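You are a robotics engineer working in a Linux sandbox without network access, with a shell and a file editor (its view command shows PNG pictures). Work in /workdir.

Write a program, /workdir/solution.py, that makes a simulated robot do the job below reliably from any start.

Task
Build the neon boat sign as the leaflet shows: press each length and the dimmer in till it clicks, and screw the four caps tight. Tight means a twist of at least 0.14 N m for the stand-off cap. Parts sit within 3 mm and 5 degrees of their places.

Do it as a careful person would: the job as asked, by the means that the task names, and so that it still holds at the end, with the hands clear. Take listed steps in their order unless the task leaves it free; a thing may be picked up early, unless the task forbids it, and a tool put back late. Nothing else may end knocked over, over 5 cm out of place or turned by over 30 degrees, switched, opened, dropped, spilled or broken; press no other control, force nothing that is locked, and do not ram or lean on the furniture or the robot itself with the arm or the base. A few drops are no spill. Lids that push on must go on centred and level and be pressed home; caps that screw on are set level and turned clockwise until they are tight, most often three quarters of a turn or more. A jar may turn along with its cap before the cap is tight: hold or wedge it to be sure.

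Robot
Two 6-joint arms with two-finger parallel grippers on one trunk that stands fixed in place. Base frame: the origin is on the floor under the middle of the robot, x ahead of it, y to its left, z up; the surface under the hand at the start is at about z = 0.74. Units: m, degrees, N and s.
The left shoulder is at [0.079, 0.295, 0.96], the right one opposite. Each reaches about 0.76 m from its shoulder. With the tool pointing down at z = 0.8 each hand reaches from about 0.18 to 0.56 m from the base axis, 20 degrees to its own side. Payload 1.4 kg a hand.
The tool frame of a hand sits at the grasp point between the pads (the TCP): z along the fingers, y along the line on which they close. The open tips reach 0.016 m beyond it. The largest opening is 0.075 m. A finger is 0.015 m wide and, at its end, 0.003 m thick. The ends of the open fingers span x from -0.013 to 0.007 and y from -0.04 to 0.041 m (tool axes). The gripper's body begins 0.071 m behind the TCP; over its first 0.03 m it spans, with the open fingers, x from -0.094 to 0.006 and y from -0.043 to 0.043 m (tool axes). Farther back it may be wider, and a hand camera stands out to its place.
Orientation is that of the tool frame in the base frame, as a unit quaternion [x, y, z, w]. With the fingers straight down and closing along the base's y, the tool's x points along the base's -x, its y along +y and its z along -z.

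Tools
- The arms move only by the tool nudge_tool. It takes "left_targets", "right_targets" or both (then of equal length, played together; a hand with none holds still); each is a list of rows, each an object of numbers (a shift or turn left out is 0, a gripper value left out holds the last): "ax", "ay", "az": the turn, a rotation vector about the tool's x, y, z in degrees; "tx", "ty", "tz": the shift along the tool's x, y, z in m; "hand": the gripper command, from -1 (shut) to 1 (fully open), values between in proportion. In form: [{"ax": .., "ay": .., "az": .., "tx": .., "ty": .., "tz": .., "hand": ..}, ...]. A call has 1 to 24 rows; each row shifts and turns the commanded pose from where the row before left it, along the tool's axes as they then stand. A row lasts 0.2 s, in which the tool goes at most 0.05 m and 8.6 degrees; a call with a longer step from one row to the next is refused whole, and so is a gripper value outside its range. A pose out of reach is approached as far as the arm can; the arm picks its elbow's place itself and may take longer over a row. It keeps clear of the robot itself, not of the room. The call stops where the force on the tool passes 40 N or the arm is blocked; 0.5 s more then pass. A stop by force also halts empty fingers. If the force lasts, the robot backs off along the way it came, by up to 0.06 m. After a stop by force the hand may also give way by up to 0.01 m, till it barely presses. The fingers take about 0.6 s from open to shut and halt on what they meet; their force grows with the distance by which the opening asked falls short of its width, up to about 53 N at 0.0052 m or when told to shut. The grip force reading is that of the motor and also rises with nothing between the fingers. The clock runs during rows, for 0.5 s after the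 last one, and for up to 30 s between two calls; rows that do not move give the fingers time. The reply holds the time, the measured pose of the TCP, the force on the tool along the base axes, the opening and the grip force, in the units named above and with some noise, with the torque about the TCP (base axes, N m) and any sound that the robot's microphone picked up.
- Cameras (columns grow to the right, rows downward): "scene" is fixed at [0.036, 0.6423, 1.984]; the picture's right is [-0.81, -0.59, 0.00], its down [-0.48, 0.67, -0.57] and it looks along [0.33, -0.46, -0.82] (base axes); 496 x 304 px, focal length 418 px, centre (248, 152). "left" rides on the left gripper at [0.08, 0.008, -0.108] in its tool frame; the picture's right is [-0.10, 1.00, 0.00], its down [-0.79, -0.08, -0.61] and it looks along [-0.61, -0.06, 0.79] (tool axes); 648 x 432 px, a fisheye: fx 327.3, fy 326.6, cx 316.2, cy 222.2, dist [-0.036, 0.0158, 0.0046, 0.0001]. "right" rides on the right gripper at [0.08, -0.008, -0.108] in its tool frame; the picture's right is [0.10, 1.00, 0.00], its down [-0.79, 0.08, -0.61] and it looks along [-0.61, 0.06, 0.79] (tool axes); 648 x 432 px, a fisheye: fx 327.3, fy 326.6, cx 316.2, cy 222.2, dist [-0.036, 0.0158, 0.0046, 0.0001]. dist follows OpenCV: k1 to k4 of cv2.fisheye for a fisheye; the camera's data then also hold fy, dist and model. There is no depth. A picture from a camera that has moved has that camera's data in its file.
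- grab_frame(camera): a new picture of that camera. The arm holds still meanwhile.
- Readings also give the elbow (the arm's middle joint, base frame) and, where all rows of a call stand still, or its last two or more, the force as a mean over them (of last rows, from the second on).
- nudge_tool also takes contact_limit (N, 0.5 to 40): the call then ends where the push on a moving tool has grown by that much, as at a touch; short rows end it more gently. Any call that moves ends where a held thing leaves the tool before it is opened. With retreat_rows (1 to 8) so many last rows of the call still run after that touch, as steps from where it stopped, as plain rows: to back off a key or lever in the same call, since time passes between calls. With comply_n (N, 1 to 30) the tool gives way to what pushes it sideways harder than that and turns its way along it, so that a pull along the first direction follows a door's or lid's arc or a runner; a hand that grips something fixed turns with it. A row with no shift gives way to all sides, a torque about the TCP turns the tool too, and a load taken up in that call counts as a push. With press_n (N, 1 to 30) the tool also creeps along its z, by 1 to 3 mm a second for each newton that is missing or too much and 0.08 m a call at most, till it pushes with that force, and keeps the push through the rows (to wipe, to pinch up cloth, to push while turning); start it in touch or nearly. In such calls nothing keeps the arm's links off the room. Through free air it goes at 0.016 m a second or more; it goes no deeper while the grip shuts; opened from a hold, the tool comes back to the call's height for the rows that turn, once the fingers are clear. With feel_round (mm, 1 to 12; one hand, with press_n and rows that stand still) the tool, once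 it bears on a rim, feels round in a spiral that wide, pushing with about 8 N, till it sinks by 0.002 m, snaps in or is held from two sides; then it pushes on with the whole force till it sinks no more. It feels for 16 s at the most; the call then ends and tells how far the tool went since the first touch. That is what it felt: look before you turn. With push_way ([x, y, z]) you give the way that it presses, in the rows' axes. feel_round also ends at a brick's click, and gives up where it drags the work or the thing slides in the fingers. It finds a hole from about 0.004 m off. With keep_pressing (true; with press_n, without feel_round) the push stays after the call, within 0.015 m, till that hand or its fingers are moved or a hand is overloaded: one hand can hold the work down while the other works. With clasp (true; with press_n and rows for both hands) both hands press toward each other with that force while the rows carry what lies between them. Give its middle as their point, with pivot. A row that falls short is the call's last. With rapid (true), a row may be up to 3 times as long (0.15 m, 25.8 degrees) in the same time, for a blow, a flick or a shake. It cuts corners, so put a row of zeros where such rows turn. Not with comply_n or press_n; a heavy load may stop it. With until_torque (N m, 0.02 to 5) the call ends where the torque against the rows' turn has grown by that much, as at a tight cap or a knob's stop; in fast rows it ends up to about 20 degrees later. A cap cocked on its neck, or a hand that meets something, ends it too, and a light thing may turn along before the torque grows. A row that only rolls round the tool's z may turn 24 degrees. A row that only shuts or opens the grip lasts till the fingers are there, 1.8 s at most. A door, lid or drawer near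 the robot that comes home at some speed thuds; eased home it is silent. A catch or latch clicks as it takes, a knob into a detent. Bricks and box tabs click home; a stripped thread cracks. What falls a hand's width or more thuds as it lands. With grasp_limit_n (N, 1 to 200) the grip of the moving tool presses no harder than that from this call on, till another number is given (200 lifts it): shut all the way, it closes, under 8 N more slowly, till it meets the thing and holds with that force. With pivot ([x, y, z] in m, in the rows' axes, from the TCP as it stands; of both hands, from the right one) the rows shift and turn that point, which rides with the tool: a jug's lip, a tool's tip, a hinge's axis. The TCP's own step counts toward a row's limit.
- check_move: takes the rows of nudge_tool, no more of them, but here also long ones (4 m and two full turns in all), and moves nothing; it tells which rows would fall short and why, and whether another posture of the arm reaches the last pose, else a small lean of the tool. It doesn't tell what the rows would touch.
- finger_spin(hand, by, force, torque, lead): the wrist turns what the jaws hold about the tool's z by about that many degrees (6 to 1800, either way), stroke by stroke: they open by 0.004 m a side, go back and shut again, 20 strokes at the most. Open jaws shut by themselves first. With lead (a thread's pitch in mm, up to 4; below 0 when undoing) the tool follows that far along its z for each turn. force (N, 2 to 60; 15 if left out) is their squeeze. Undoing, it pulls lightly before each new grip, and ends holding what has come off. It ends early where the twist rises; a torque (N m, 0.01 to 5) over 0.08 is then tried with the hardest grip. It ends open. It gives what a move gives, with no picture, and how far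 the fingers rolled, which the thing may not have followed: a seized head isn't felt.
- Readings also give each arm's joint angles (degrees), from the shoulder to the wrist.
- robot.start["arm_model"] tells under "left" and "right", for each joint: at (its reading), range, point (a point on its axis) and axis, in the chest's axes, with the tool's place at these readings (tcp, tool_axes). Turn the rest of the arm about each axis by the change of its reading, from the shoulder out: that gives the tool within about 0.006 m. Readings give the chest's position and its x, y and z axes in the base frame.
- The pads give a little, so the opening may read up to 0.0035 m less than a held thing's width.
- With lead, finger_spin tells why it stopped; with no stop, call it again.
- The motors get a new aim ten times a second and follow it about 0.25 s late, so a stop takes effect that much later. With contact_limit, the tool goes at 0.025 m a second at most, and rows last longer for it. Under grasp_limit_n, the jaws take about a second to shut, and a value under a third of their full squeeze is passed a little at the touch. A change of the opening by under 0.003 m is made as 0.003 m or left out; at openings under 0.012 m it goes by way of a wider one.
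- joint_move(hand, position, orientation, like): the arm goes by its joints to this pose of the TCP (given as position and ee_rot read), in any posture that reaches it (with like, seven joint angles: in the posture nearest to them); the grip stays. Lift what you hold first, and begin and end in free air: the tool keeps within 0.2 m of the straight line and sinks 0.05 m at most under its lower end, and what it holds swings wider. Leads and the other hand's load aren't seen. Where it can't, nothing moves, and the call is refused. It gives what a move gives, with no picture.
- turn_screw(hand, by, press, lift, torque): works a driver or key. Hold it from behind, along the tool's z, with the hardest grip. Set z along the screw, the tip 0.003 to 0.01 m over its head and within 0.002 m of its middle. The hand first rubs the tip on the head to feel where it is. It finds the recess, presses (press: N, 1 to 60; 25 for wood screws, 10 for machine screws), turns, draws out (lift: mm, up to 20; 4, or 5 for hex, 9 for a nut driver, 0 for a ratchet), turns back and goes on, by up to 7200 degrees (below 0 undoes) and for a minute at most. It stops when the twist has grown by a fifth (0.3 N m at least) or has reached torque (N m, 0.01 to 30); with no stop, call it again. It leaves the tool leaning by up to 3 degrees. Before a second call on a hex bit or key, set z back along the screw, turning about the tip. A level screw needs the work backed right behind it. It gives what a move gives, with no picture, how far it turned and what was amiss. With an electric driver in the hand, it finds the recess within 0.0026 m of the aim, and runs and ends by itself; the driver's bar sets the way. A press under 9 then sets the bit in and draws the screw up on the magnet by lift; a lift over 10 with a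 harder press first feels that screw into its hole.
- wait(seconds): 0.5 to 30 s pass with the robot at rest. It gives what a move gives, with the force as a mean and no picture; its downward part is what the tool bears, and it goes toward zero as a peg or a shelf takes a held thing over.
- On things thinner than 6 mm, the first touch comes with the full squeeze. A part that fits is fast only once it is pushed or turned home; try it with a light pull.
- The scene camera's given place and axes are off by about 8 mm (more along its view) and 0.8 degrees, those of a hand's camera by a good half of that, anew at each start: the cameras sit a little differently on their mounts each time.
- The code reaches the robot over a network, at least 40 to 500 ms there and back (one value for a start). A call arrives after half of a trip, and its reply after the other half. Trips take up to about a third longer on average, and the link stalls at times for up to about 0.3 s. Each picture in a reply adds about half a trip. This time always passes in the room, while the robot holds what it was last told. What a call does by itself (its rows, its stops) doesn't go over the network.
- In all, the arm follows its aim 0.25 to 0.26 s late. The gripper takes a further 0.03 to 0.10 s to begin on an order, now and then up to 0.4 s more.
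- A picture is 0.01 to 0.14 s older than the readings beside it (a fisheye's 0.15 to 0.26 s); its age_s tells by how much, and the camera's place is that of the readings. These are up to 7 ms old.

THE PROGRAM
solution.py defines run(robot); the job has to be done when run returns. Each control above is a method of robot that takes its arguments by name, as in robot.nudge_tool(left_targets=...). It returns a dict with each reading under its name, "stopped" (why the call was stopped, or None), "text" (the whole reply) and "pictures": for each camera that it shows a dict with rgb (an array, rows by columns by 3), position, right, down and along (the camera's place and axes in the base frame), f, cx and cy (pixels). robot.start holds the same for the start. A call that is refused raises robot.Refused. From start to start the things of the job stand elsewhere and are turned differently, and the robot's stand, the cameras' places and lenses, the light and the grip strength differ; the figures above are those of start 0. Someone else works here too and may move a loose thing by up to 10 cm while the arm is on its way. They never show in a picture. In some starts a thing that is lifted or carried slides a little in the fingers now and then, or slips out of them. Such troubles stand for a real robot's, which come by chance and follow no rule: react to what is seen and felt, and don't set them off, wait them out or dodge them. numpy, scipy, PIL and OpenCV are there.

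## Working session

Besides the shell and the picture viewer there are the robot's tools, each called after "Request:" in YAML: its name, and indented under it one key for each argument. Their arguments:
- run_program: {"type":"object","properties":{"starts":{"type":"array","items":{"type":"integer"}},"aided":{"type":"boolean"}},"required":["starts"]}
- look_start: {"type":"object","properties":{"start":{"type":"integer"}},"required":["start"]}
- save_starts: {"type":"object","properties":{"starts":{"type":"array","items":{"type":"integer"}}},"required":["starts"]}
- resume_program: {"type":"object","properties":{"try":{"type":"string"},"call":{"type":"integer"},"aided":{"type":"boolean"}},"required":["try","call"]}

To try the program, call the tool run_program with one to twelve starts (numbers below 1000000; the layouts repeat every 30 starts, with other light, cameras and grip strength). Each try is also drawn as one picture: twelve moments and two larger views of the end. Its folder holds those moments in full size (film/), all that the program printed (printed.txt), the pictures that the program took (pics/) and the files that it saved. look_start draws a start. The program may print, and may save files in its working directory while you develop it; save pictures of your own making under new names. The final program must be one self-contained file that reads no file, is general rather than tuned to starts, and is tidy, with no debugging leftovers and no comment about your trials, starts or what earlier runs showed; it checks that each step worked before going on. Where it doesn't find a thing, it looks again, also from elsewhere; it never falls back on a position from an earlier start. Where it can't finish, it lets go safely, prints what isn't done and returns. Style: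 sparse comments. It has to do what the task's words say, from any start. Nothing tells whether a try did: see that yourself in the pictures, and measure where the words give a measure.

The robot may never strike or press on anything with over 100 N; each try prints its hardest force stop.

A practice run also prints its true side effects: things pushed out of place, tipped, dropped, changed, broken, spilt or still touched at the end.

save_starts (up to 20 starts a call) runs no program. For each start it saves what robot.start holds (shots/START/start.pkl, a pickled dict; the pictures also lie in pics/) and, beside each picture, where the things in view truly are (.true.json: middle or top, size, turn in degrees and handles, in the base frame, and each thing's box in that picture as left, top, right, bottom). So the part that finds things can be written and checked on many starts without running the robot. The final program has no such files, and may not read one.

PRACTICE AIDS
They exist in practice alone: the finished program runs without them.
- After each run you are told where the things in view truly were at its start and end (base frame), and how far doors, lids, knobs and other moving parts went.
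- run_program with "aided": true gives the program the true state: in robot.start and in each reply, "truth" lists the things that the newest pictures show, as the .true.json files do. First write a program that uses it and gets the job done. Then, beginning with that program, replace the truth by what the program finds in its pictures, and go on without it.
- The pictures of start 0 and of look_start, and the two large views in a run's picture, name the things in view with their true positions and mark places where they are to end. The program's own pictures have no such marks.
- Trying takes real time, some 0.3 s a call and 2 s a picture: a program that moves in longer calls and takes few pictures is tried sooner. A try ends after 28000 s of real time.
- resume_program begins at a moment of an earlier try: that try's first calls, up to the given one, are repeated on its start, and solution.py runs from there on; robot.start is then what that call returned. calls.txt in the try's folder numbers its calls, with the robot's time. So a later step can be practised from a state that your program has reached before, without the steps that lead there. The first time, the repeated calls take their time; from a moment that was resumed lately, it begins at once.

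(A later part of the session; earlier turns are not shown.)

```bash
cd /workdir; cat src/80_work.py
```

```text
# ---------------------------------------------------------------- picking and placing

GRIP_FORCE = 45
IN_GRIP = (0.0012, 0.0008, 0.0012, 1.5, 1.5, 2.5)
BETWEEN_LOOKS = (0.0013, 0.0013, 0.0013, 0.2, 0.2, 1.5)
SLID, CAP_SLID = (0.006, 0.004, 0.006, 10, 10, 5), (0.003, 0.003, 0.003, 3, 3, 1)


def way_out(tool):
    """Upward along the plane of the pads."""
    closing = tool[:3, 1]
    return unit(UP - closing * closing[2])


def fingertips(arm):
    return apply(arm.tool, (0, 0, 0.014))


def bear_on(arm, touch):
    """Sets the fingertips on a part with a light push; gives how far below it they are aimed."""
    arm.settle(arm.raised(touch, 0.006), arm.aiming_weights([fingertips(arm)]), 2)
    depth = 0.003 + 0.025 * jacobian(arm.hand, arm.q)[2, 1] ** 2
    arm.sink_to(touch, depth)
    return depth


def fills_grip(arm, span):
    return max(span - 0.011, 0.003) < arm.width < span + 0.004


def least_share(thing):
    """How much of a loose part's outline has to show."""
    return 0.5 if thing.shape.name == 'cap' else 0.55 if is_raised(thing.pose) else 0.7


class Handler(Cell):
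    """Moves loose parts about."""

    def widest_opening(self, arm, tool, least):
        relief = Relief(self.bench)
        room = relief.clearance(arm, tool, least)
        for extra in (0.012, 0.008, 0.004):
            if all(relief.clearance(arm, tool, least + e) >= min(room, 0.001) for e in np.arange(0.002, extra + 0.003, 0.002)):
                return least + extra
        return least

    def confirm(self, thing, picture, fit):
        """Brings a part's pose up to date; if the fit does not show it, the part has to be found anew."""
        log('  spot',picture.number,thing.shape.name,fit.count,'%.2f'%fit.share,'sd %.1f'%(1000*np.sqrt(np.trace(fit.covariance[:2,:2]))),untwist(inv(thing.pose)@fit.pose)*S6) #dbg
        raised = is_raised(thing.pose)
        if fit.share < least_share(thing) or np.sqrt(np.trace(fit.covariance[:2, :2])) > (0.01 if raised else 0.0065):
            self.misses.append(thing.pose[:3, 3])
            self.bench.forget(thing)
            self.bench.note(picture)
            raise Trouble('the %s does not lie where it was seen' % thing.shape.name)
        thing.pose, thing.distance = settled(fit.pose), norm(fit.pose[:3, 3] - picture.camera[:3, 3])

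    def find_foot(self, thing, contrary):
        """Looks at a length on its side from beside it, to tell its sharp-edged foot from its rounded top."""
        def rate_eyes(eyes):
            x, y, z = apply(inv(thing.pose), eyes).T
            return ((np.degrees(np.arctan2(abs(y), z)) - 43) / 6) ** 2 + (x / 0.12) ** 2

        middle, distance = thing.pose[:3, 3], max(0.13 + thing.shape.radius, 0.18)
        picture = self.view(self.nearest_arm(middle), middle, distance + FARTHER, room=0.02, rate_eyes=rate_eyes)
        if picture:
            facing = apply(inv(thing.pose), picture.camera[:3, 3])[1] > 0
            _, (_, toward), (_, away) = fit_resting(picture, thing.shape, thing.pose @ pose(turn(2, 0 if facing else 180)), WIDE)
            log('  FOOT',picture.number,'eye',apply(inv(thing.pose),picture.camera[:3,3])*1000,[round(float(f.misfit*f.visible),1) for f in (toward,away)],contrary) #dbg
            fit = toward if shows_crease(picture, thing.shape, toward.pose) != contrary else away
            fit.share = max(toward.share, away.share)
            self.confirm(thing, picture, fit)
        thing.foot_known = True

    def overlook(self, arm, tool):
        """Takes a picture from a little behind a pose of the hand, and steep enough to tell distances."""
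        tilt, back = grid(np.arange(0, 46, 7.5), (0.05, 0.07, 0.09, 0.12)).T
        tools = tool @ pose(turn(1, tilt)) @ pose(None, np.outer(back, -UP))
        slant = angle_between(apply(tools, arm.mount[None, :3, 3])[:, 0] - tool[:3, 3], UP)
        cost = strain(arm, tools, 0) / 2 + ((slant - 35).clip(0) / 8) ** 2 + (tilt / 25) ** 2 + ((back - 0.09) / 0.02) ** 2
        cost[clearances(Relief(self.bench), arm, tools, WIDE_OPEN, np.isfinite(cost)) < 0.015] = np.inf
        log('  overlook slant %.0f tilt %.0f back %.2f cost %.1f'%(slant[cost.argmin()],tilt[cost.argmin()],back[cost.argmin()],cost.min())) #dbg
        self.travel(arm, [tools[cost.argmin()] if np.isfinite(cost.min()) else shifted(tool, HOVER * UP)], WIDE_OPEN)
        return arm.look()

    def locate(self, thing, picture, leeway=0.012):
        """Gives a part's pose as this picture shows it, and that pose's covariance."""
        expected = thing.pose
        ways = fit_resting(picture, thing.shape, expected, WIDE)
        log('  ways',[round(float(f.misfit*f.visible),1) for _,f in ways]) #dbg
        shape, fit = likeliest(ways)
        self.confirm(thing, picture, fit)
        if shape is not thing.shape:
            thing.shape, thing.foot_known = shape, False
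            raise Trouble('the %s rests on another side than expected' % shape.name)
        fit = ways[shape is not shape.upright][1]
        lies = pose(expected[:3, :3], fit.pose[:3, 3]) if shape.name == 'cap' else fit.pose
        thing.pose = settled(lies)
        if norm(apply(expected, shape.line) - apply(thing.pose, shape.line)).max() > leeway:
            raise Trouble('the %s has moved' % shape.name)
        return lies, fit.covariance

    def approach(self, move):
        """Brings the hand to just over a part, by two pictures; gives the part's pose as this arm sees it."""
        arm, thing, shape = move.arm, move.thing, move.thing.shape
        first = self.overlook(arm, thing.pose @ move.hold)
        lies, covariance = self.locate(thing, first)
        tool = lies @ move.hold
        opening = move.opening if move.squared is None else self.widest_opening(arm, thing.pose @ move.hold, move.opening)
        way = way_out(tool)
        arm.glide(arm.joints(np.array([shifted(tool, 0.04 * way), arm.near(tool, 0.02 * way)])), opening)
        for reaches in ((8, 5, 3), WIDE):
            if is_raised(lies):
                fit = fit_shape([first, arm.look()], shape, lies, (0.006, 0.006, 0.006, 5, 5, 3), (12, *reaches))
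            else:
                fit = fit_shape([arm.look()], shape, lies, covariance + variances(BETWEEN_LOOKS), reaches)
            log('  close',fit.count,'%.2f'%fit.share,untwist(inv(lies)@fit.pose)*S6,'open',opening,'z %.1f'%(1000*(fit.pose[2,3]-TABLE_Z))) #dbg
            if fit.share > 0.75 * least_share(thing) and norm(fit.pose[:3, 3] - lies[:3, 3]) < 0.015:
                return fit.pose
        raise Trouble('the %s has moved' % shape.name)

    def roll_over(self, move):
        """Sets one fingertip on a length that lies on its side and spreads the fingers, which tips it onto its foot."""
        arm, thing = move.arm, move.thing
        lies = self.approach(move)
        touch = lies @ move.hold
        bear_on(arm, touch)
        log('  touch miss',apply(inv(lies),arm.tool[:3,3])*1000-move.hold[:3,3]*1000,'F',arm.force) #dbg
        self.bench.remove(thing)
        thing = Thing(thing.shape.upright, thing.pose @ pose(None, (0, 0.0135, 0)))
        self.bench.things.append(thing)
        arm.send(np.linspace(arm.aim, arm.aim + arm.nod(arm.q, 0.005), len(SPREAD))[1:], SPREAD[1:])
        onward = np.degrees(np.linalg.lstsq(jacobian(arm.hand, arm.q), np.r_[0.01 * lies[:3, 1], 0, 0, 0], 0.02)[0])
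        for _ in range(3):
            log('  drag miss',apply(inv(lies),arm.tool[:3,3])*1000-move.hold[:3,3]*1000,'tip z %.1f'%(1000*apply(inv(lies) @ arm.tool, fingers(arm.width))[:, 2].min()),'F',arm.force) #dbg
            if apply(inv(lies) @ arm.tool, fingers(arm.width))[:, 2].min() > 0.007:  # the fingertip is still on top
                arm.send(np.linspace(arm.aim, arm.aim + onward, 3)[1:])
            else: break #dbg
        arm.glide(arm.joints(np.array([shifted(touch, height * UP) for height in (0.015, HOVER)])))
        self.locate(thing, self.overlook(arm, shifted(touch, lies[:3, 1] * 0.012)), np.inf)
        log('  ROLLED') #dbg

    def rake_in(self, move):
        """Sets the shut fingertips down beyond a part, and draws it toward the arm."""
        arm, thing = move.arm, move.thing
        picture = self.view_from_above(arm, thing)
        if picture:
            self.locate(thing, picture)
        start, end = thing.pose @ move.hold, thing.pose @ move.spot
        self.travel(arm, [arm.raised(start, height) for height in (HOVER, 0.022)], 0)
        arm.settle(arm.raised(start, 0.022), tries=2)
        arm.sink_to(start, 0.004)
        log('  rake miss',arm.miss(start)*S6,'F',arm.force,true_of(self.robot,thing.shape.name)) #dbg
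        arm.look() #dbg
        start, end = arm.tool, shifted(end, (arm.tool[2, 3] - end[2, 3] - 0.002) * UP)
        self.bench.forget(thing)
        thing.pose = shifted(thing.pose, 0.8 * (end - start)[:3, 3])
        self.last_seen = thing.pose[:3, 3]
        arm.glide(arm.joints(blend(start, end, 14)))
        log('  raked miss',arm.miss(end)*S6,'F',arm.force) #dbg
        arm.look() #dbg
        arm.glide(arm.joints(np.array([shifted(end, height * UP) for height in (0.02, HOVER)])))
        picture = self.view_from_above(arm, thing)
        if picture:
            self.bench.note(picture)
        log('  RAKED',[(t.shape.name,t.pose[:3,3]) for t in self.bench.things if t.shape.upright is thing.shape.upright],true_of(self.robot,thing.shape.name)) #dbg

    def close_on(self, arm, shape, lies, hold, leeway, deep=False):
        """Comes down around a part and grips it; gives how far the hand was off along its pads."""
        tool = lies @ hold
        arm.ease(tool)
        arm.settle(tool, tries=3)
        if deep:
            arm.sink_to(tool, 0.005)
        log('  grip miss',arm.miss(tool)*S6) #dbg
        miss = arm.miss(tool)[:3]
        if max(abs(miss @ tool[:3, 1]), 1.4 * -miss[2], norm(miss) / 2) > leeway:
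            raise Trouble('the fingers do not get round the %s' % shape.name)
        along_pads = untwist(inv(tool) @ arm.tool) * (1, 0, 1, 0, 1, 0)
        arm.grip(0, grasp_limit_n=GRIP_FORCE)
        if not fills_grip(arm, shape.span(hold)):
            raise Trouble('the fingers have missed the %s' % shape.name)
        return twist(along_pads)

    def take(self, move):
        arm, thing = move.arm, move.thing
        raised = is_raised(thing.pose)
        deep = move.kind == 'carry' and not raised and angle_between(move.hold[:3, 2], -UP) > 30  # heights are less sure then
        off = self.close_on(arm, thing.shape, self.approach(move), move.hold, 0.009 if raised else 0.006, deep)
        self.grasp = self.first_grasp = move.squared @ off
        self.bench.remove(thing)
        self.held = thing
        arm.glide(arm.joints(np.array([shifted(arm.tool, HOVER * UP)])))
        self.check_hold(arm, arm.look())

    @property
    def span(self):
        return self.held.shape.span(self.grasp)

    def check_hold(self, arm, picture):
        """Finds how the part sits in the fingers; gives its pose and its shape as squashed by them."""
        def attempt(scale, spreads, reaches):
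            shape = held.squashed(self.grasp, scale)
            return fit_shape([picture], shape, arm.tool @ inv(self.first_grasp), spreads, reaches,
                             apply(self.grasp, (0, 0, 0.012)), arm.tool @ inv(self.grasp)), shape

        def doubt(attempted):
            return 4 * attempted[0].misfit * attempted[0].visible + attempted[0].surprise

        held = self.held.shape
        if not fills_grip(arm, self.span):
            raise Trouble('the %s has slipped out' % held.name)
        squash = (arm.width + 0.0008) / self.span
        scales = (1,) if held.name == 'cap' else (1, 0.96, 0.92) if squash > 0.85 else squash + np.array([0, -0.04, 0.04])
        wide = CAP_SLID if held.name == 'cap' else SLID
        SHOTS[-1].update(held=held.name,grasp=self.grasp,first=self.first_grasp,side=held is not held.upright) #dbg
        best = min((attempt(s, IN_GRIP, r) for s in scales for r in ((4, 3, 3), (10, 6, 4, 3, 3))), key=doubt)
        slid = min((attempt(s, wide, (18, 14, 10, 6, 4, 3, 3)) for s in scales), key=doubt)
        log('  hold',picture.number,'w %.1f'%(arm.width*1000),best[0].count,'%.2f %.2f'%(best[0].share,slid[0].share),'doubt %.0f %.0f'%(doubt(best),doubt(slid)),untwist(self.first_grasp@inv(arm.tool)@best[0].pose)*S6) #dbg
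        better = slid[0].share > max(best[0].share + 0.08, 0.65 * (held.name == 'cap')) or best[0].surprise > 40
        if better and doubt(slid) < doubt(best) - 40:
            log('  SLID',untwist(self.first_grasp@inv(arm.tool)@slid[0].pose)*S6) #dbg
            best, self.first_grasp = slid, inv(slid[0].pose) @ arm.tool
        self.grasp = inv(best[0].pose) @ arm.tool
        return best[0].pose, best[1]

    def back_out(self, arm):
        tool, way = arm.tool, way_out(arm.tool)
        arm.ease(shifted(tool, 0.008 * way))
        arm.glide(arm.joints(np.array([shifted(tool, 0.016 * way), shifted(tool, 0.016 * way + 0.026 * UP)])))

    def let_go(self, arm, opening):
        self.held = None
        arm.grip(opening)
        self.back_out(arm)

    def put(self, arm, spot):
        thing = self.held
        tool = spot @ set_down(thing.shape, self.grasp)
        self.travel(arm, [shifted(tool, HOVER * UP), arm.near(tool, 0.016 * UP)])
        self.check_hold(arm, arm.look())
        tool = spot @ set_down(thing.shape, self.grasp)
        arm.ease(shifted(tool, -0.006 * UP))
        log('  put miss',arm.miss(tool)*S6,'F',arm.force) #dbg
        if arm.miss(tool)[2] < -0.008:
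            raise Trouble('something is in the way of the %s' % thing.shape.name)
        lies = arm.tool @ inv(self.grasp)
        thing.pose, thing.distance, thing.foot_known = flat_pose(*lies[:2, 3], TABLE_Z, yaw_of(lies)), 0.6, False
        self.bench.things.append(thing)
        self.let_go(arm, self.span + 0.012)

    def set_aside(self, arm):
        """Puts what the hand holds on a free spot of the table."""
        shape = self.held.shape
        spots, crowded = self.bench.free_spots(shape)
        tools = spots @ set_down(shape, self.grasp)
        cost = crowded + strain(arm, tools) + 3 * norm(tools[:, :3, 3] - arm.tool[:3, 3]) + self.random.random(len(tools)) / 2
        best = np.argsort(cost)[:min(np.isfinite(cost).sum(), 300)]
        best = best[Relief(self.bench).clearance(arm, shifted(tools[best], 0.004 * UP), self.span + 0.012) > 0]
        if not len(best):
            raise Trouble('there is no room for the %s' % shape.name)
        self.put(arm, spots[best[0]])


# ---------------------------------------------------------------- fitting parts to the board

PRESSES, POKES = (23, 32, 38), (23, 32, 38, 42)  # N
ENTRY = 0.007  # how far over its seat a part meets the clips' lead-ins
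ON_TOP = 0.008  # and how far over it the part rests on the clips
NUDGES = (0, -0.0017, 0.0017, -0.0032, 0.0032)


def key_points(place):
    """Where a part has to go in: at its ends and its clips."""
    return np.r_[place.shape.line[[0, -1]], np.c_[place.clips, np.zeros(len(place.clips))]]


def line_of_sight(arm, board):
    """The way from the camera to the fingertips, in the board's axes, for each metre over the ground."""
    ray = (fingertips(arm) - apply(arm.tool, arm.mount[:3, 3])) @ board[:3, :3]
    return ray / norm(ray[:2])


class Fitter(Handler):
    def sight(self, arm, board, picture=None):
        """Finds the held part and the board in one picture; gives the board's pose as this arm sees it."""
        picture = picture or arm.look()
        held = [self.check_hold(arm, picture)] if self.held else []
        SHOTS[-1].update(board=board,states=[p.state for p in self.bench.places]) #dbg
        fit = fit_board(picture, self.bench.places, board, (0.004, 0.004, 0.003, 1, 1, 1), (8, 5, 3, 3), held)
        log('  board',picture.number,fit.count,'%.2f'%fit.share,untwist(inv(board)@fit.pose)*S6,'sd',np.sqrt(np.diag(fit.covariance))[:3]*1000) #dbg
        if fit.share < 0.45:
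            self.board_in_doubt = True
            raise Trouble('the board is not where it was')
        return fit.pose

    def come_over(self, arm, tool, above, opening=None):
        """Goes to a pose above one on the board, and notes if the board has shifted."""
        board = self.bench.board
        self.travel(arm, [shifted(board @ tool, HOVER * UP), above], opening)
        seen = self.sight(arm, board)
        if norm((seen @ tool - board @ tool)[:2, 3]) > 0.003:
            log('  BOARD SHIFTED') #dbg
            self.calibration.move_board(seen)
        return seen

    def hover(self, arm, seat):
        """The pose from which the shoulder lowers the held part into the lead-ins, just clear of the clips."""
        entry = shifted(seat @ self.grasp, ENTRY * UP)
        lowest = apply(arm.raised(entry, 0.01) @ inv(self.grasp), self.held.shape.points)[:, 2].min()
        return arm.raised(entry, 0.01 + seat[2, 3] - SEAT_HEIGHT + CLIP_HEIGHT + 0.005 - lowest)

    def line_up(self, arm, place, board, seat):
        weights = arm.aiming_weights(apply(arm.tool @ inv(self.grasp), key_points(place)))
        arm.settle(self.hover(arm, board @ seat), weights, 2.5, 2)
        board = self.sight(arm, board)
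        arm.settle(self.hover(arm, board @ seat), weights, 1.5, 5)
        log('  hover miss',arm.miss(self.hover(arm, board@seat))*S6,'worst %.1f'%abs(weights@arm.miss(self.hover(arm, board@seat))).max()) #dbg
        return board

    def gauge(self, arm, place, board, seat):
        """Looks how far the held part's ends and clip points are from their places; gives the board's pose too."""
        points = key_points(place)
        if self.clicked:
            return board, 0 * points
        board = self.sight(arm, board)
        off = apply(inv(board) @ arm.tool @ inv(self.grasp), points) - apply(seat, points)
        log('  off',off.T.ravel()*1000,'F',arm.force,true_of(self.robot,place.shape.name)) #dbg
        return board, off

    def press(self, arm, middle, forces=PRESSES):
        """Presses harder and harder till the click, at last leaning over beyond the part's middle."""
        beyond = middle + 0.8 * (middle - fingertips(arm)) * (1, 1, 0)
        with contextlib.suppress(Trouble):
            for force in forces:
                if not self.clicked:
                    arm.push(middle, force)
            if not self.clicked and norm(beyond - middle) > 0.004:
                arm.push(beyond, force)

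    def note_click(self, place):
        clicked = self.clicked
        self.listen_anew()
        if clicked and place.shape.name != 'cap':
            place.state = 'seated'

    def bring(self, arm, place):
        """Carries the held part over its place; gives the board's pose, and the part's pose on the board."""
        cost, seat, short = (a[0] for a in rate_seats(self.bench, Relief(self.bench), arm, place, self.grasp[None]))
        if not np.isfinite(cost):
            raise Trouble('the %s cannot be seated from this grip' % place.shape.name)
        above, seat = arm.raised(shifted(seat @ self.grasp, ENTRY * UP), 0.016), inv(self.bench.board) @ seat
        self.listen_anew()
        return self.come_over(arm, seat @ self.grasp, above), seat, short

    def leave(self, arm, place, board):
        place.state, place.turned = 'loose', 0
        self.let_go(arm, self.widest_opening(arm, self.bench.board @ inv(board) @ arm.tool, place.shape.width + 0.006))
        self.note_click(place)
        log('  end',self.robot.time) #dbg

    def seat(self, arm, places):
        """Lowers the held part into the first place that it fits, and presses it in."""
        place, nudges = places[0], [0, *NUDGES]
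        board, seat, short = self.bring(arm, place)
        for attempt, nudge in enumerate(nudges):
            ray = line_of_sight(arm, board)
            aimed = shifted(seat, nudge * ray * (1, 1, 0))
            board = self.line_up(arm, place, board, aimed)
            if place.shape.name == 'wave' and arm.width < 0.009 and len(places) > 1:  # it fills the grip only over its own place
                log('  WRONG TWIN') #dbg
                self.held.misfits.append(place)
                return self.seat(arm, places[1:])
            arm.sink_to(board @ seat @ self.grasp, -0.003)
            board, off = self.gauge(arm, place, board, seat)
            if not self.clicked and off[:, 2].mean() < max(0.007, short + 0.0025):
                self.press(arm, apply(board @ seat, place.shape.centre))
                log('  PRESSED',place.shape.name,self.clicked,'short %.1f'%(short*1000)) #dbg
                board, off = self.gauge(arm, place, board, seat)
            if off[:, 2].max() < 0.006:
                return self.leave(arm, place, board)
            if attempt == 0:  # heights and distances along the line of sight err together
                nudges[1] = np.clip((off[:, 2].mean() - ON_TOP) / ray[2], -0.003, 0.003)
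            arm.sink_to(self.hover(arm, board @ aimed), 0)
        raise Trouble('the %s does not go into its place' % place.shape.name)

    def lies_in_place(self, place):
        """Looks at a part that has not clicked. One that lies amiss, or resists every press, is to be taken out again."""
        shape, seat = place.shape, self.bench.board @ place.seat
        arm = self.nearest_arm(seat[:3, 3])
        picture = self.view_from_above(arm, Thing(shape, seat))
        if not picture:
            return True
        seat = self.sight(arm, self.bench.board, picture) @ place.seat
        fits = [fit_shape([picture], shape, shifted(seat, 0.003 * UP), (0.005, 0.005, 0.003, 8, 8, 6), r) for r in (WIDE[2:], WIDE)]
        fit = min(fits, key=lambda fit: fit.misfit)
        off = apply(inv(seat) @ fit.pose, key_points(place)) - key_points(place)
        log('  LIES',picture.number,shape.name,fit.count,'%.2f'%fit.share,off.T.ravel()*1000,true_of(self.robot,shape.name)) #dbg
        if fit.share < 0.5 and place.tries > 2:
            place.state, self.last_seen = 'empty', seat[:3, 3]
            self.dropped.add(shape)
        elif fit.share >= 0.5 and (norm(off[:, :2]).max() > 0.0035 or place.tries == 6):
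            place.state = 'empty'
            self.bench.things.append(Thing(shape, fit.pose, 0.2))
        return place.state != 'empty'

    def press_again(self, move, place):
        """Presses a part that lies loose between its clips: with the fingertips on its top, or with a new grip."""
        arm, tool = move.arm, place.seat @ move.hold
        log('TOP',place.shape.name,arm.hand,move.kind,move.opening,move.hold[:3,3]*1000,'cost %.1f'%move.cost,'tilt %.0f'%angle_between(tool[:3,2],-UP),'t',self.robot.time,'call',self.robot.count) #dbg
        board = self.come_over(arm, tool, arm.near(self.bench.board @ tool, 0.02 * UP), move.opening)
        if move.kind == 'poke':
            arm.settle(arm.raised(shifted(board @ tool, 0.002 * UP), 0.008), arm.aiming_weights([fingertips(arm)]), 2)
            arm.sink_to(board @ tool, 0.002)
            log('  touch',(apply(inv(board),arm.tool[:3,3])-tool[:3,3])*1000,'F',arm.force) #dbg
            self.press(arm, fingertips(arm), POKES)
        else:
            arm.settle(arm.near(board @ tool, 0.02 * UP), tries=2)
            self.close_on(arm, place.shape, shifted(board @ place.seat, MM * UP), move.hold, 0.006)
            self.press(arm, apply(board @ place.seat, place.shape.centre))
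            arm.grip(move.opening)
        log('  PRESSED',place.shape.name,self.clicked) #dbg
        self.back_out(arm)
        self.note_click(place)
        if place.state != 'seated':
            raise Trouble('the %s does not click' % place.shape.name)
```

```bash
cd /workdir; cat src/60_plan.py
```

```text
# ---------------------------------------------------------------- planning grasps

PITCHES = (-30, -15, 0, 12, 24, 33, 41, 47, 52)
ROLLS, SKEWS = (0, -7, 7, -13, 13, -20, 20), (0, -16, 16, -30, 30, -40, 40, -49, 49, -57, 57)  # for parts that lie awkwardly
PAD = np.array([(x, 0, z) for x, z in grid(np.arange(-20, 6.5, 0.5), np.arange(0, 16.1, 0.5)) if x > -4.5 - 0.9 * (16 - z)]) * MM
GAP = 0.0045  # between an open finger and the part
HOVER = 0.04
EASY_ROLL = 3.2  # the cost up to which a length is rolled where it lies
RAKING = 6  # what a rake costs at least
SPREAD = np.linspace(0.013, 0.063, 6)  # openings by which one finger draws a length from its side onto its foot


def grip_sites(shape, askew):
    """Where a part can be gripped: points, the headings of the pads there, the spans between them, and the room to an end."""
    if len(shape.line) == 1:
        return np.zeros((15, 3)), np.arange(0, 180, 12), np.full(15, shape.width), np.ones(15)
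    line = resample(shape.line, 0.002)
    picks = np.unique(np.linspace(2, len(line) - 3, min(len(line) - 4, 19 if askew else 25)).round().astype(int))
    headings = np.degrees(np.arctan2(*tangents(line)[picks, 1::-1].T))
    sites = line[picks], headings, np.full(len(picks), shape.width), 0.002 * np.minimum(picks, len(line) - 1 - picks)
    if askew and 0 < shape.length < 0.055:
        ends = np.outer((0, -1, 1), (0, 0.3 * shape.width - 0.0002, 0)), [90] * 3, [shape.length] * 3, [1] * 3
        return [np.concatenate(both) for both in zip(sites, ends)]
    return sites


def lowest_pad(pitch):
    """How far ahead of the tool's origin the lower part of a pad lies, and how far below it the pad ends."""
    pad = PAD @ (turn(1, -pitch) @ DOWN).T
    return pad[pad[:, 2] < pad[:, 2].min() + 0.0065, 0].mean(), -pad[:, 2].min()


class Grasps:
    """Tool poses in a part's frame, before and after the fingers have squared it up, with openings and costs."""

    def __init__(self, shape, askew=False):
        rolls, skews = (ROLLS, SKEWS if len(shape.line) > 1 else (0,)) if askew else ((0,), (0,))
        pitches = PITCHES + (28, 37, 44, 50, 54) * askew
        tips = (0.0025, 0.0058) if shape.radius < 0.04 else (0.0025,)
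        sites = grip_sites(shape, askew)
        site, about, pitch, roll, skew, tip = grid(range(len(sites[0])), (0, 180), pitches, rolls, skews, tips).T
        sites, headings, span, room = (a[site.astype(int)] for a in sites)
        by_ends = span > shape.width
        roll, skew = roll * np.sqrt(0.012 / span), np.where(by_ends, 0.3 * skew, skew)
        slant, sine, cosine = np.sin(np.radians(abs(roll))), np.sin(np.radians(abs(skew))), np.cos(np.radians(skew))
        across = (span + np.where(pitch > 30, 0.018, 0.011) * sine) / cosine
        opening = np.round(across + 2 * GAP, 3)
        tip = np.maximum(tip, 0.0012 + (GAP + 0.0027) * slant)
        bite = shape.height - tip - across * slant  # of the upper finger
        ahead, below = np.array([*map(lowest_pad, pitches)])[(pitch[:, None] == pitches).argmax(1)].T
        rise = (tip + across / 2 * slant - 0.007) / np.cos(np.radians(roll)) + below
        centre = pose(turn(2, headings), sites + 0.007 * UP)
        hand = pose(turn(2, about)) @ pose(turn(1, -pitch) @ DOWN, np.c_[-ahead, 0 * rise, rise])
        cost = (((pitch - 5) / 38) ** 2 + 2 * (pitch > 50) + (tip > 0.0055) + (skew / np.where(pitch > 30, 12, 14)) ** 2 + (roll / 9) ** 2
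                + 3 * (bite < 0.0045) + (norm(sites - shape.centre) / 0.06) ** 2 + np.where(by_ends, 1.5 + 2 * sites.any(1) + (skew / 7) ** 2, grip_flaws(shape, sites)))
        sound = (bite > (0.0028 if shape.name == 'cap' else 0.004)) & (room > across / 2 * sine + 0.003) & (opening < WIDE_OPEN)
        self.tools, self.squared = (centre @ pose(turn(2, skew) @ turn(0, roll)) @ hand)[sound], (centre @ hand)[sound]
        self.sites, self.opening, self.cost = sites[sound], opening[sound], cost[sound]


def grip_flaws(shape, sites):
    """Costs for gripping in a tight bend or at the very end."""
    if len(shape.line) == 1:
        return 0
    line, (sites, back) = resample(shape.line, 0.002), np.unique(sites, axis=0, return_inverse=True)
    near = norm(sites[:, None] - line) < 0.008
    along = tangents(line)
    bend = np.array([angle_between(along[n][0], along[n][-1]) for n in near])
    return ((bend / 40) ** 2 + 0.25 * (8 - near.sum(1)).clip(0) ** 1.5)[back.ravel()]


grasps_for = functools.lru_cache(4)(Grasps)


@functools.cache
def touches_for(shape):
    """Poses in which one fingertip lies on a length's upper side, near its foot, and leaves it room to roll."""
    about, skew, pitch, roll, along = grid((0, 180), (0, -15, 15, -30, 30), (-15, 0, 12, 24), (0, 8, 16), (-0.3, 0, 0.3)).T
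    rot = turn(2, skew) @ turn(0, -roll) @ turn(2, about) @ turn(1, -pitch) @ DOWN
    points = apply(pose(rot), np.where(about[:, None, None], *(finger(FINGER_POINTS, side, SPREAD[0]) for side in (-1, 1))))
    flat, early, late = (points @ turn(0, -angle)[:, 2] for angle in (0, 20, 60))
    rows, corner = np.arange(len(rot)), early.argmin(1)
    clear = (flat.min(1) > flat[rows, corner] - 0.001) & (late.min(1) > late[rows, corner] - 0.001)
    spots = np.c_[along * shape.line[-1, 0], np.tile((0.0035, 0.012), (len(rot), 1))]
    cost = ((pitch - 5) / 38) ** 2 + (skew / 25) ** 2 + ((roll - 6) / 12) ** 2 + 2 * abs(along)
    return pose(rot, spots - points[rows, corner])[clear], cost[clear]


@functools.cache
def pokes_for(shape, pitches=PITCHES):
    """Poses, openings and costs for pressing a part about its middle: with shut fingertips, or one at each end of a chord."""
    sites = []
    for a, b in itertools.combinations_with_replacement(shape.line[1:-1], 2):
        span, off = norm(b - a), norm((a + b) / 2 - shape.centre)
        if off < 0.025 if span == 0 else off < 0.005 and shape.width + 0.008 < span < WIDE_OPEN + 0.003:
            headings = np.degrees(np.arctan2(*(b - a)[1::-1])) + np.array([90, 270]) if span else np.arange(0, 360, 20)
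            sites += [(*(a + b)[:2] / 2, heading, max(round(span - 0.003, 3), 0), off) for heading in headings]
    (x, y, heading, opening, off), pitch = np.repeat(sites, len(pitches), 0).T, np.tile(pitches, len(sites))
    hands = pose(turn(1, -np.array(pitches)) @ DOWN)
    hands[:, :3, 3] = [-p[p[:, 2] < p[:, 2].min() + 0.0005].mean(0) for p in apply(hands, fingers(0))]
    tools = flat_pose(x, y, shape.height, heading) @ np.tile(hands, (len(sites), 1, 1))
    return tools, opening, (pitch / 30) ** 2 + (off / 0.006) ** 2 + (opening / 0.06) ** 2


def weakness(arm, tools, wanted):
    """A cost for poses in which the arm cannot press hard."""
    cost, slants = np.zeros(wanted.shape), grid(*[(-0.15, 0, 0.15)] * 2, (-1,))
    cost[wanted] = 0.2 * arm.pushes(arm.sagged_joints(tools[wanted]), tools[wanted][:, :3, 3], 30, slants)[1].min(-1)
    return cost


def strain(arm, tools, lift=HOVER):
    """A cost for joints near their limits and a hand near the body, at the poses or above them; infinite out of reach."""
    cost = 0
    for q in (arm.sagged_joints(tools), arm.sagged_joints(shifted(tools, lift * UP))):
        margin = np.nan_to_num(np.minimum(q - arm.low, arm.high - q), nan=-1)
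        near = np.sum((1 - margin / (12, 12, 28, 12, 12, 12)).clip(0) ** 2, -1)
        room = np.where(margin.min(-1) > 3, 1.0, 0.0)
        close = (room > 0) & (tools[..., 0, 3] < 0.36)
        room[close] = off_body(arm.hand, q[close])
        cost = np.maximum(cost, np.where(room > 0, 4 * near + (q[..., 5] / 130) ** 2 + (4 - room / 0.007).clip(0) ** 2, np.inf))
    return cost


def clearances(relief, arm, tools, openings, wanted):
    """The hand's clearance at the wanted poses, each with its opening."""
    room = np.full(wanted.shape, -1.0)
    openings = np.broadcast_to(openings, wanted.shape)
    for opening in np.unique(openings[wanted]):
        chosen = wanted & (openings == opening)
        room[chosen] = relief.clearance(arm, tools[chosen], opening)
    return room


def rate(relief, arm, tools, openings):
    cost = strain(arm, tools)
    return np.where(clearances(relief, arm, tools, openings, np.isfinite(cost)) > 0.0005, cost, np.inf)


def rate_seats(bench, relief, arm, place, holds):
    """For tool poses in the part's frame: the cost of seating it, the part's pose there, and how far short of home it stays."""
    shape = place.shape
    yaw, lean = grid(shape.turns, (0, -5, 5, -10, 10, -16, 16, -23, 23) if shape.on_side else (0,)).T
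    slope = np.sin(np.radians(lean))
    seats = bench.board @ place.seat @ pose(turn(2, yaw)) @ pose(turn(0, lean), np.c_[0 * slope, 3 * slope, 6 * abs(slope)] * MM)
    tools = seats @ holds[:, None]
    cost = strain(arm, tools) + 0.8 * (lean != 0) + (lean / 9) ** 2
    room = np.minimum(*(clearances(relief, arm, tools, shape.width + gap, np.isfinite(cost)) for gap in (0, 0.006)))
    short = (0.0008 - room).clip(0)
    cost = np.where(short < 0.0075, cost + (short > 0) + (short / 0.004) ** 2 + weakness(arm, tools, short < 0.0075), np.inf)
    best = cost.argmin(1)
    rows = np.arange(len(holds))
    return cost[rows, best], seats[best], short[rows, best]


def lever(shape, sites):
    """A cost for grips far from a part's middle, which tilt it when it is pressed."""
    off = norm(sites - shape.centre)
    return (off ** 2 - off.min() ** 2) / 0.014 ** 2


def repeats(failed, arm, holds):
    """A cost for holds like those that have failed."""
    gaps = [untwist(inv(move.hold) @ holds) / np.repeat((0.02, 0.4), 3) for move in failed if move.arm is arm]
    return sum(1.5 * np.exp(-norm(gap) ** 2) for gap in gaps)


def diverse(cost, grasps, count):
    """Indices of cheap grasps that differ from one another."""
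    chosen, cost = [], cost.copy()
    while len(chosen) < count and np.isfinite(cost.min()):
        chosen.append(cost.argmin())
        alike = np.einsum('ij,nij->n', grasps.tools[chosen[-1], :3, :3], grasps.tools[:, :3, :3]) > 2.9
        cost[alike] += 1.5
        cost[chosen[-1]] = np.inf
    return chosen


def set_down(shape, hold):
    """The tool's pose, from a spot on the table, at which the held part or a finger meets the table."""
    points = np.r_[shape.points, apply(hold, fingers(shape.span(hold) + 0.003))]
    return shifted(hold, -points[:, 2].min() * UP)


def homeward(arm, frame):
    return (arm_root(arm.hand) - frame[:3, 3]) * (1, 1, 0)


class Move:
    """What an arm is to do with a part: 'seat' it, 'roll' it onto its foot, 'carry' it to a spot on the table,
    'rake' it nearer, or press it home, by a 'poke' or a 'regrip'."""

    def __init__(self, kind, cost, arm, thing, hold, squared=None, opening=0, spot=None):
        self.kind, self.cost, self.arm, self.thing = kind, cost, arm, thing
        self.hold, self.squared, self.opening, self.spot = hold, squared, opening, spot
        self.origin = thing and thing.pose[:3, 3]


def cheapest(moves):
    return min((move for move in moves if move and np.isfinite(move.cost)), key=lambda move: move.cost, default=None)


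def plan_press(bench, arms, place, failed):
    """Plans how to press a part that lies loose in its place; each kind of move that has failed counts against it."""
    shape, relief, moves = place.shape, Relief(bench), []
    grasps = grasps_for(shape)
    kinds = {'poke': pokes_for(shape), 'regrip': (grasps.tools, grasps.opening - 0.002, grasps.cost + lever(shape, grasps.sites) + 3)}
    for arm, (kind, (holds, openings, cost)) in itertools.product(arms, kinds.items()):
        tools = bench.board @ place.seat @ holds
        cost = cost + rate(relief, arm, shifted(tools, (kind == 'poke') * MM * UP), openings) + repeats(failed, arm, holds)
        cost += weakness(arm, tools, np.isfinite(cost)) + sum(1.5 + (move.arm is arm) for move in failed if move.kind == kind)
        moves.append(Move(kind, cost.min(), arm, None, holds[cost.argmin()], opening=openings[cost.argmin()]))
    return cheapest(moves)


class Planner:
    """Plans the next move that brings a loose part to its place."""

    def __init__(self, bench, arms, thing, place, failed=()):
        self.bench, self.arms, self.thing, self.place, self.failed = bench, arms, thing, place, failed
        self.relief, self.emptied = Relief(bench), Relief(bench, thing)
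        self.final = grasps_for(place.shape)
        self.seat_costs = {arm: self.final.cost + self.seating(arm) for arm in arms}

    def seating(self, arm):
        cost = rate_seats(self.bench, self.relief, arm, self.place, self.final.tools)[0]
        return cost + lever(self.place.shape, self.final.sites) + repeats(self.failed, arm, self.final.tools)

    def best(self):
        if self.thing.shape is not self.place.shape:
            roll = self.roll(self.thing.pose)
            if roll and roll.cost < EASY_ROLL + 2 * self.thing.carries:
                return roll
            return cheapest([self.carry(False) or roll, self.rake()])
        direct = None if is_raised(self.thing.pose) else cheapest(map(self.direct, self.arms))
        least = min(cost.min() for cost in self.seat_costs.values())
        if direct and direct.cost < least + 3.5 * (1 + self.thing.carries):
            return direct
        return cheapest([direct, self.carry(True), self.rake(least + 2.5)]) or self.carry(False)

    def direct(self, arm):
        cost = rate(self.relief, arm, self.thing.pose @ self.final.tools, self.final.opening) + self.seat_costs[arm]
        best = cost.argmin()
        return Move('seat', cost[best], arm, self.thing, self.final.tools[best], self.final.squared[best], self.final.opening[best])

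    def has_room(self, lies, way, length):
        swept = apply(lies, self.thing.shape.line)[:, None] + np.outer(np.arange(0, length, 0.004), way)
        return self.emptied.room_below(self.emptied.fine, swept.reshape(-1, 3)) > -0.002 and self.bench.is_on_table(swept)

    def rake(self, later=0):
        """For a part near the end of an arm's reach: the shut fingers reach over it and draw it in."""
        lies, shape, moves = self.thing.pose, self.thing.shape, []
        arm = min(self.arms, key=lambda arm: norm(homeward(arm, lies)))
        home, sites = homeward(arm, lies), shape.line[len(shape.line) // 2 % 3::3]
        if norm(home) < 0.6 or is_raised(lies):
            return None
        site, beyond, pitch, spin = grid(range(len(sites)), shape.width / 2 + np.array([8, 12, 17, 23]) * MM,
                                         (24, 35, 44, 51, 57), (0, -45, 45, -90, 90)).T
        sites, hands = sites[site.astype(int)], pose(turn(1, -pitch) @ DOWN @ turn(2, spin))
        points = apply(hands, fingers(0))
        hands = shifted(hands, np.c_[beyond, 0 * beyond, 0 * beyond + 0.002] - points[np.arange(len(points)), points[..., 2].argmin(1)])
        for heading in (0, -18, 18, -36, 36):
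            outward = turn(2, np.degrees(np.arctan2(-home[1], -home[0])) + heading)
            length = next((d for d in (0.07, 0.055, 0.04, 0.025) if self.has_room(lies, -outward[:, 0], d + 0.022)), 0)
            if length:
                starts, way = pose(outward, apply(lies, sites)) @ hands, -length * outward[:, 0]
                cost = (rate(self.relief, arm, starts, 0) / 2 + ((pitch - 30) / 20) ** 2 + (spin / 120) ** 2 + beyond / 0.02
                        + (norm(sites - shape.centre) / 0.03) ** 2 + repeats(self.failed, arm, inv(lies) @ starts))
                for part in (0.35, 0.7, 1):
                    cost[clearances(self.emptied, arm, shifted(starts, part * way), 0, np.isfinite(cost)) < 0] = np.inf
                cost += strain(arm, shifted(starts, way)) / 2 + (heading / 30) ** 2 + (0.07 - length) / 0.02 + RAKING + later
                start = starts[cost.argmin()]
                moves.append(Move('rake', cost.min(), arm, self.thing, inv(lies) @ start, spot=inv(lies) @ shifted(start, way)))
        return cheapest(moves)

    def roll(self, lies):
        shape = self.thing.shape
        if not self.has_room(lies, lies[:3, 1], 0.026):
            return None
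        holds, cost = touches_for(shape)
        tools, moves = shifted(lies @ holds, -0.003 * UP), []
        cost = cost + sum(1.5 for move in self.failed if move.kind == 'roll' and norm(move.origin - lies[:3, 3]) < 0.05)
        for arm in self.arms:
            cramped = (0.27 - norm(tools[:, :2, 3] - arm_root(arm.hand)[:2])).clip(0)  # there the shoulder presses askew
            costs = cost + (cramped / 0.04) ** 2 + strain(arm, tools) + repeats(self.failed, arm, holds)
            for opening in np.arange(SPREAD[0], SPREAD[-1] + 0.006, 0.005):
                costs[clearances(self.emptied, arm, tools, opening, np.isfinite(costs)) < 0] = np.inf
            moves.append(Move('roll', costs.min(), arm, self.thing, holds[costs.argmin()], opening=SPREAD[0]))
        return cheapest(moves)

    def rolls_easily(self, lies):
        roll = self.roll(lies)
        return roll and roll.cost < EASY_ROLL - 1

    def picks(self):
        grasps = grasps_for(self.thing.shape, True)
        return [rate(self.relief, arm, self.thing.pose @ grasps.tools, grasps.opening) + grasps.cost
                + repeats(self.failed, arm, grasps.tools) for arm in self.arms]

    def carry(self, last):
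        """A move on the table: the last one before seating, or else one toward a handier spot."""
        shape, (spots, crowded) = self.thing.shape, self.bench.free_spots(self.thing.shape, self.thing)
        finals = [(arm, i) for arm in self.arms for i in diverse(self.seat_costs[arm], self.final, 4)]
        if not finals or not len(spots):
            return None
        if last:
            after = np.array([self.seat_costs[arm][i] + strain(arm, spots @ self.final.tools[i]) for arm, i in finals])
        else:
            root = arm_root(min(finals, key=lambda f: self.seat_costs[f[0]][f[1]])[0].hand)
            after = (abs(norm(spots[:, :2, 3] - root[:2]) - 0.36)[None] / 0.05) ** 1.5
        chance = self.thing.carries * np.random.default_rng(self.thing.carries).random(len(spots))
        worth = after.min(0) + crowded + 2 * norm(spots[:, :2, 3] - self.thing.pose[:2, 3]) + chance
        order = np.argsort(worth)[:np.isfinite(worth).sum()]
        spots, worth, follow = spots[order], worth[order], after.argmin(0)[order]
        grasps, options = grasps_for(shape, True), []
        for arm, picks in zip(self.arms, self.picks):
            for index in diverse(picks, grasps, 4):
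                hold = set_down(shape, grasps.squared[index])
                cost = picks[index] + worth + strain(arm, spots @ hold)
                options += [(cost[s], arm, index, hold, s) for s in np.argsort(cost)[:150] if np.isfinite(cost[s])]
        for cost, arm, index, hold, s in sorted(options, key=lambda o: o[0]):
            checks = [(arm, hold)] + [(a, self.final.tools[i]) for a, i in finals[follow[s]:follow[s] + last]]
            if (all(self.emptied.clearance(a, shifted(spots[s] @ h, MM * UP), shape.span(h) + 0.01) > 0 for a, h in checks)
                    and (shape is shape.upright or self.rolls_easily(spots[s]))):
                return Move('carry', cost + 2.5, arm, self.thing, grasps.tools[index], grasps.squared[index],
                            grasps.opening[index], spots[s])
        return None


def plan_move(bench, arms, thing, place, failed):
    """The next move for a part, or one that takes a neighbour out of its way if that is a great help."""
    move = Planner(bench, arms, thing, place, failed).best()
    cost = move.cost if move else np.inf
    neighbours = [t for t in bench.things if t is not thing and t.carries < 3 and apart(t, thing) < 0.07] if cost > 12 else []
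    for other in sorted(neighbours, key=lambda other: apart(other, thing)):
        freed = Planner(bench.without(other), arms, thing, place, failed).best()
        if freed and freed.cost + 5 < cost:
            its_place = next(p for p in bench.places if p.shape is other.shape.upright)
            clearing = Planner(bench, arms, other, its_place, failed).carry(False)
            if clearing and clearing.cost < cost:
                return clearing
    return move
```

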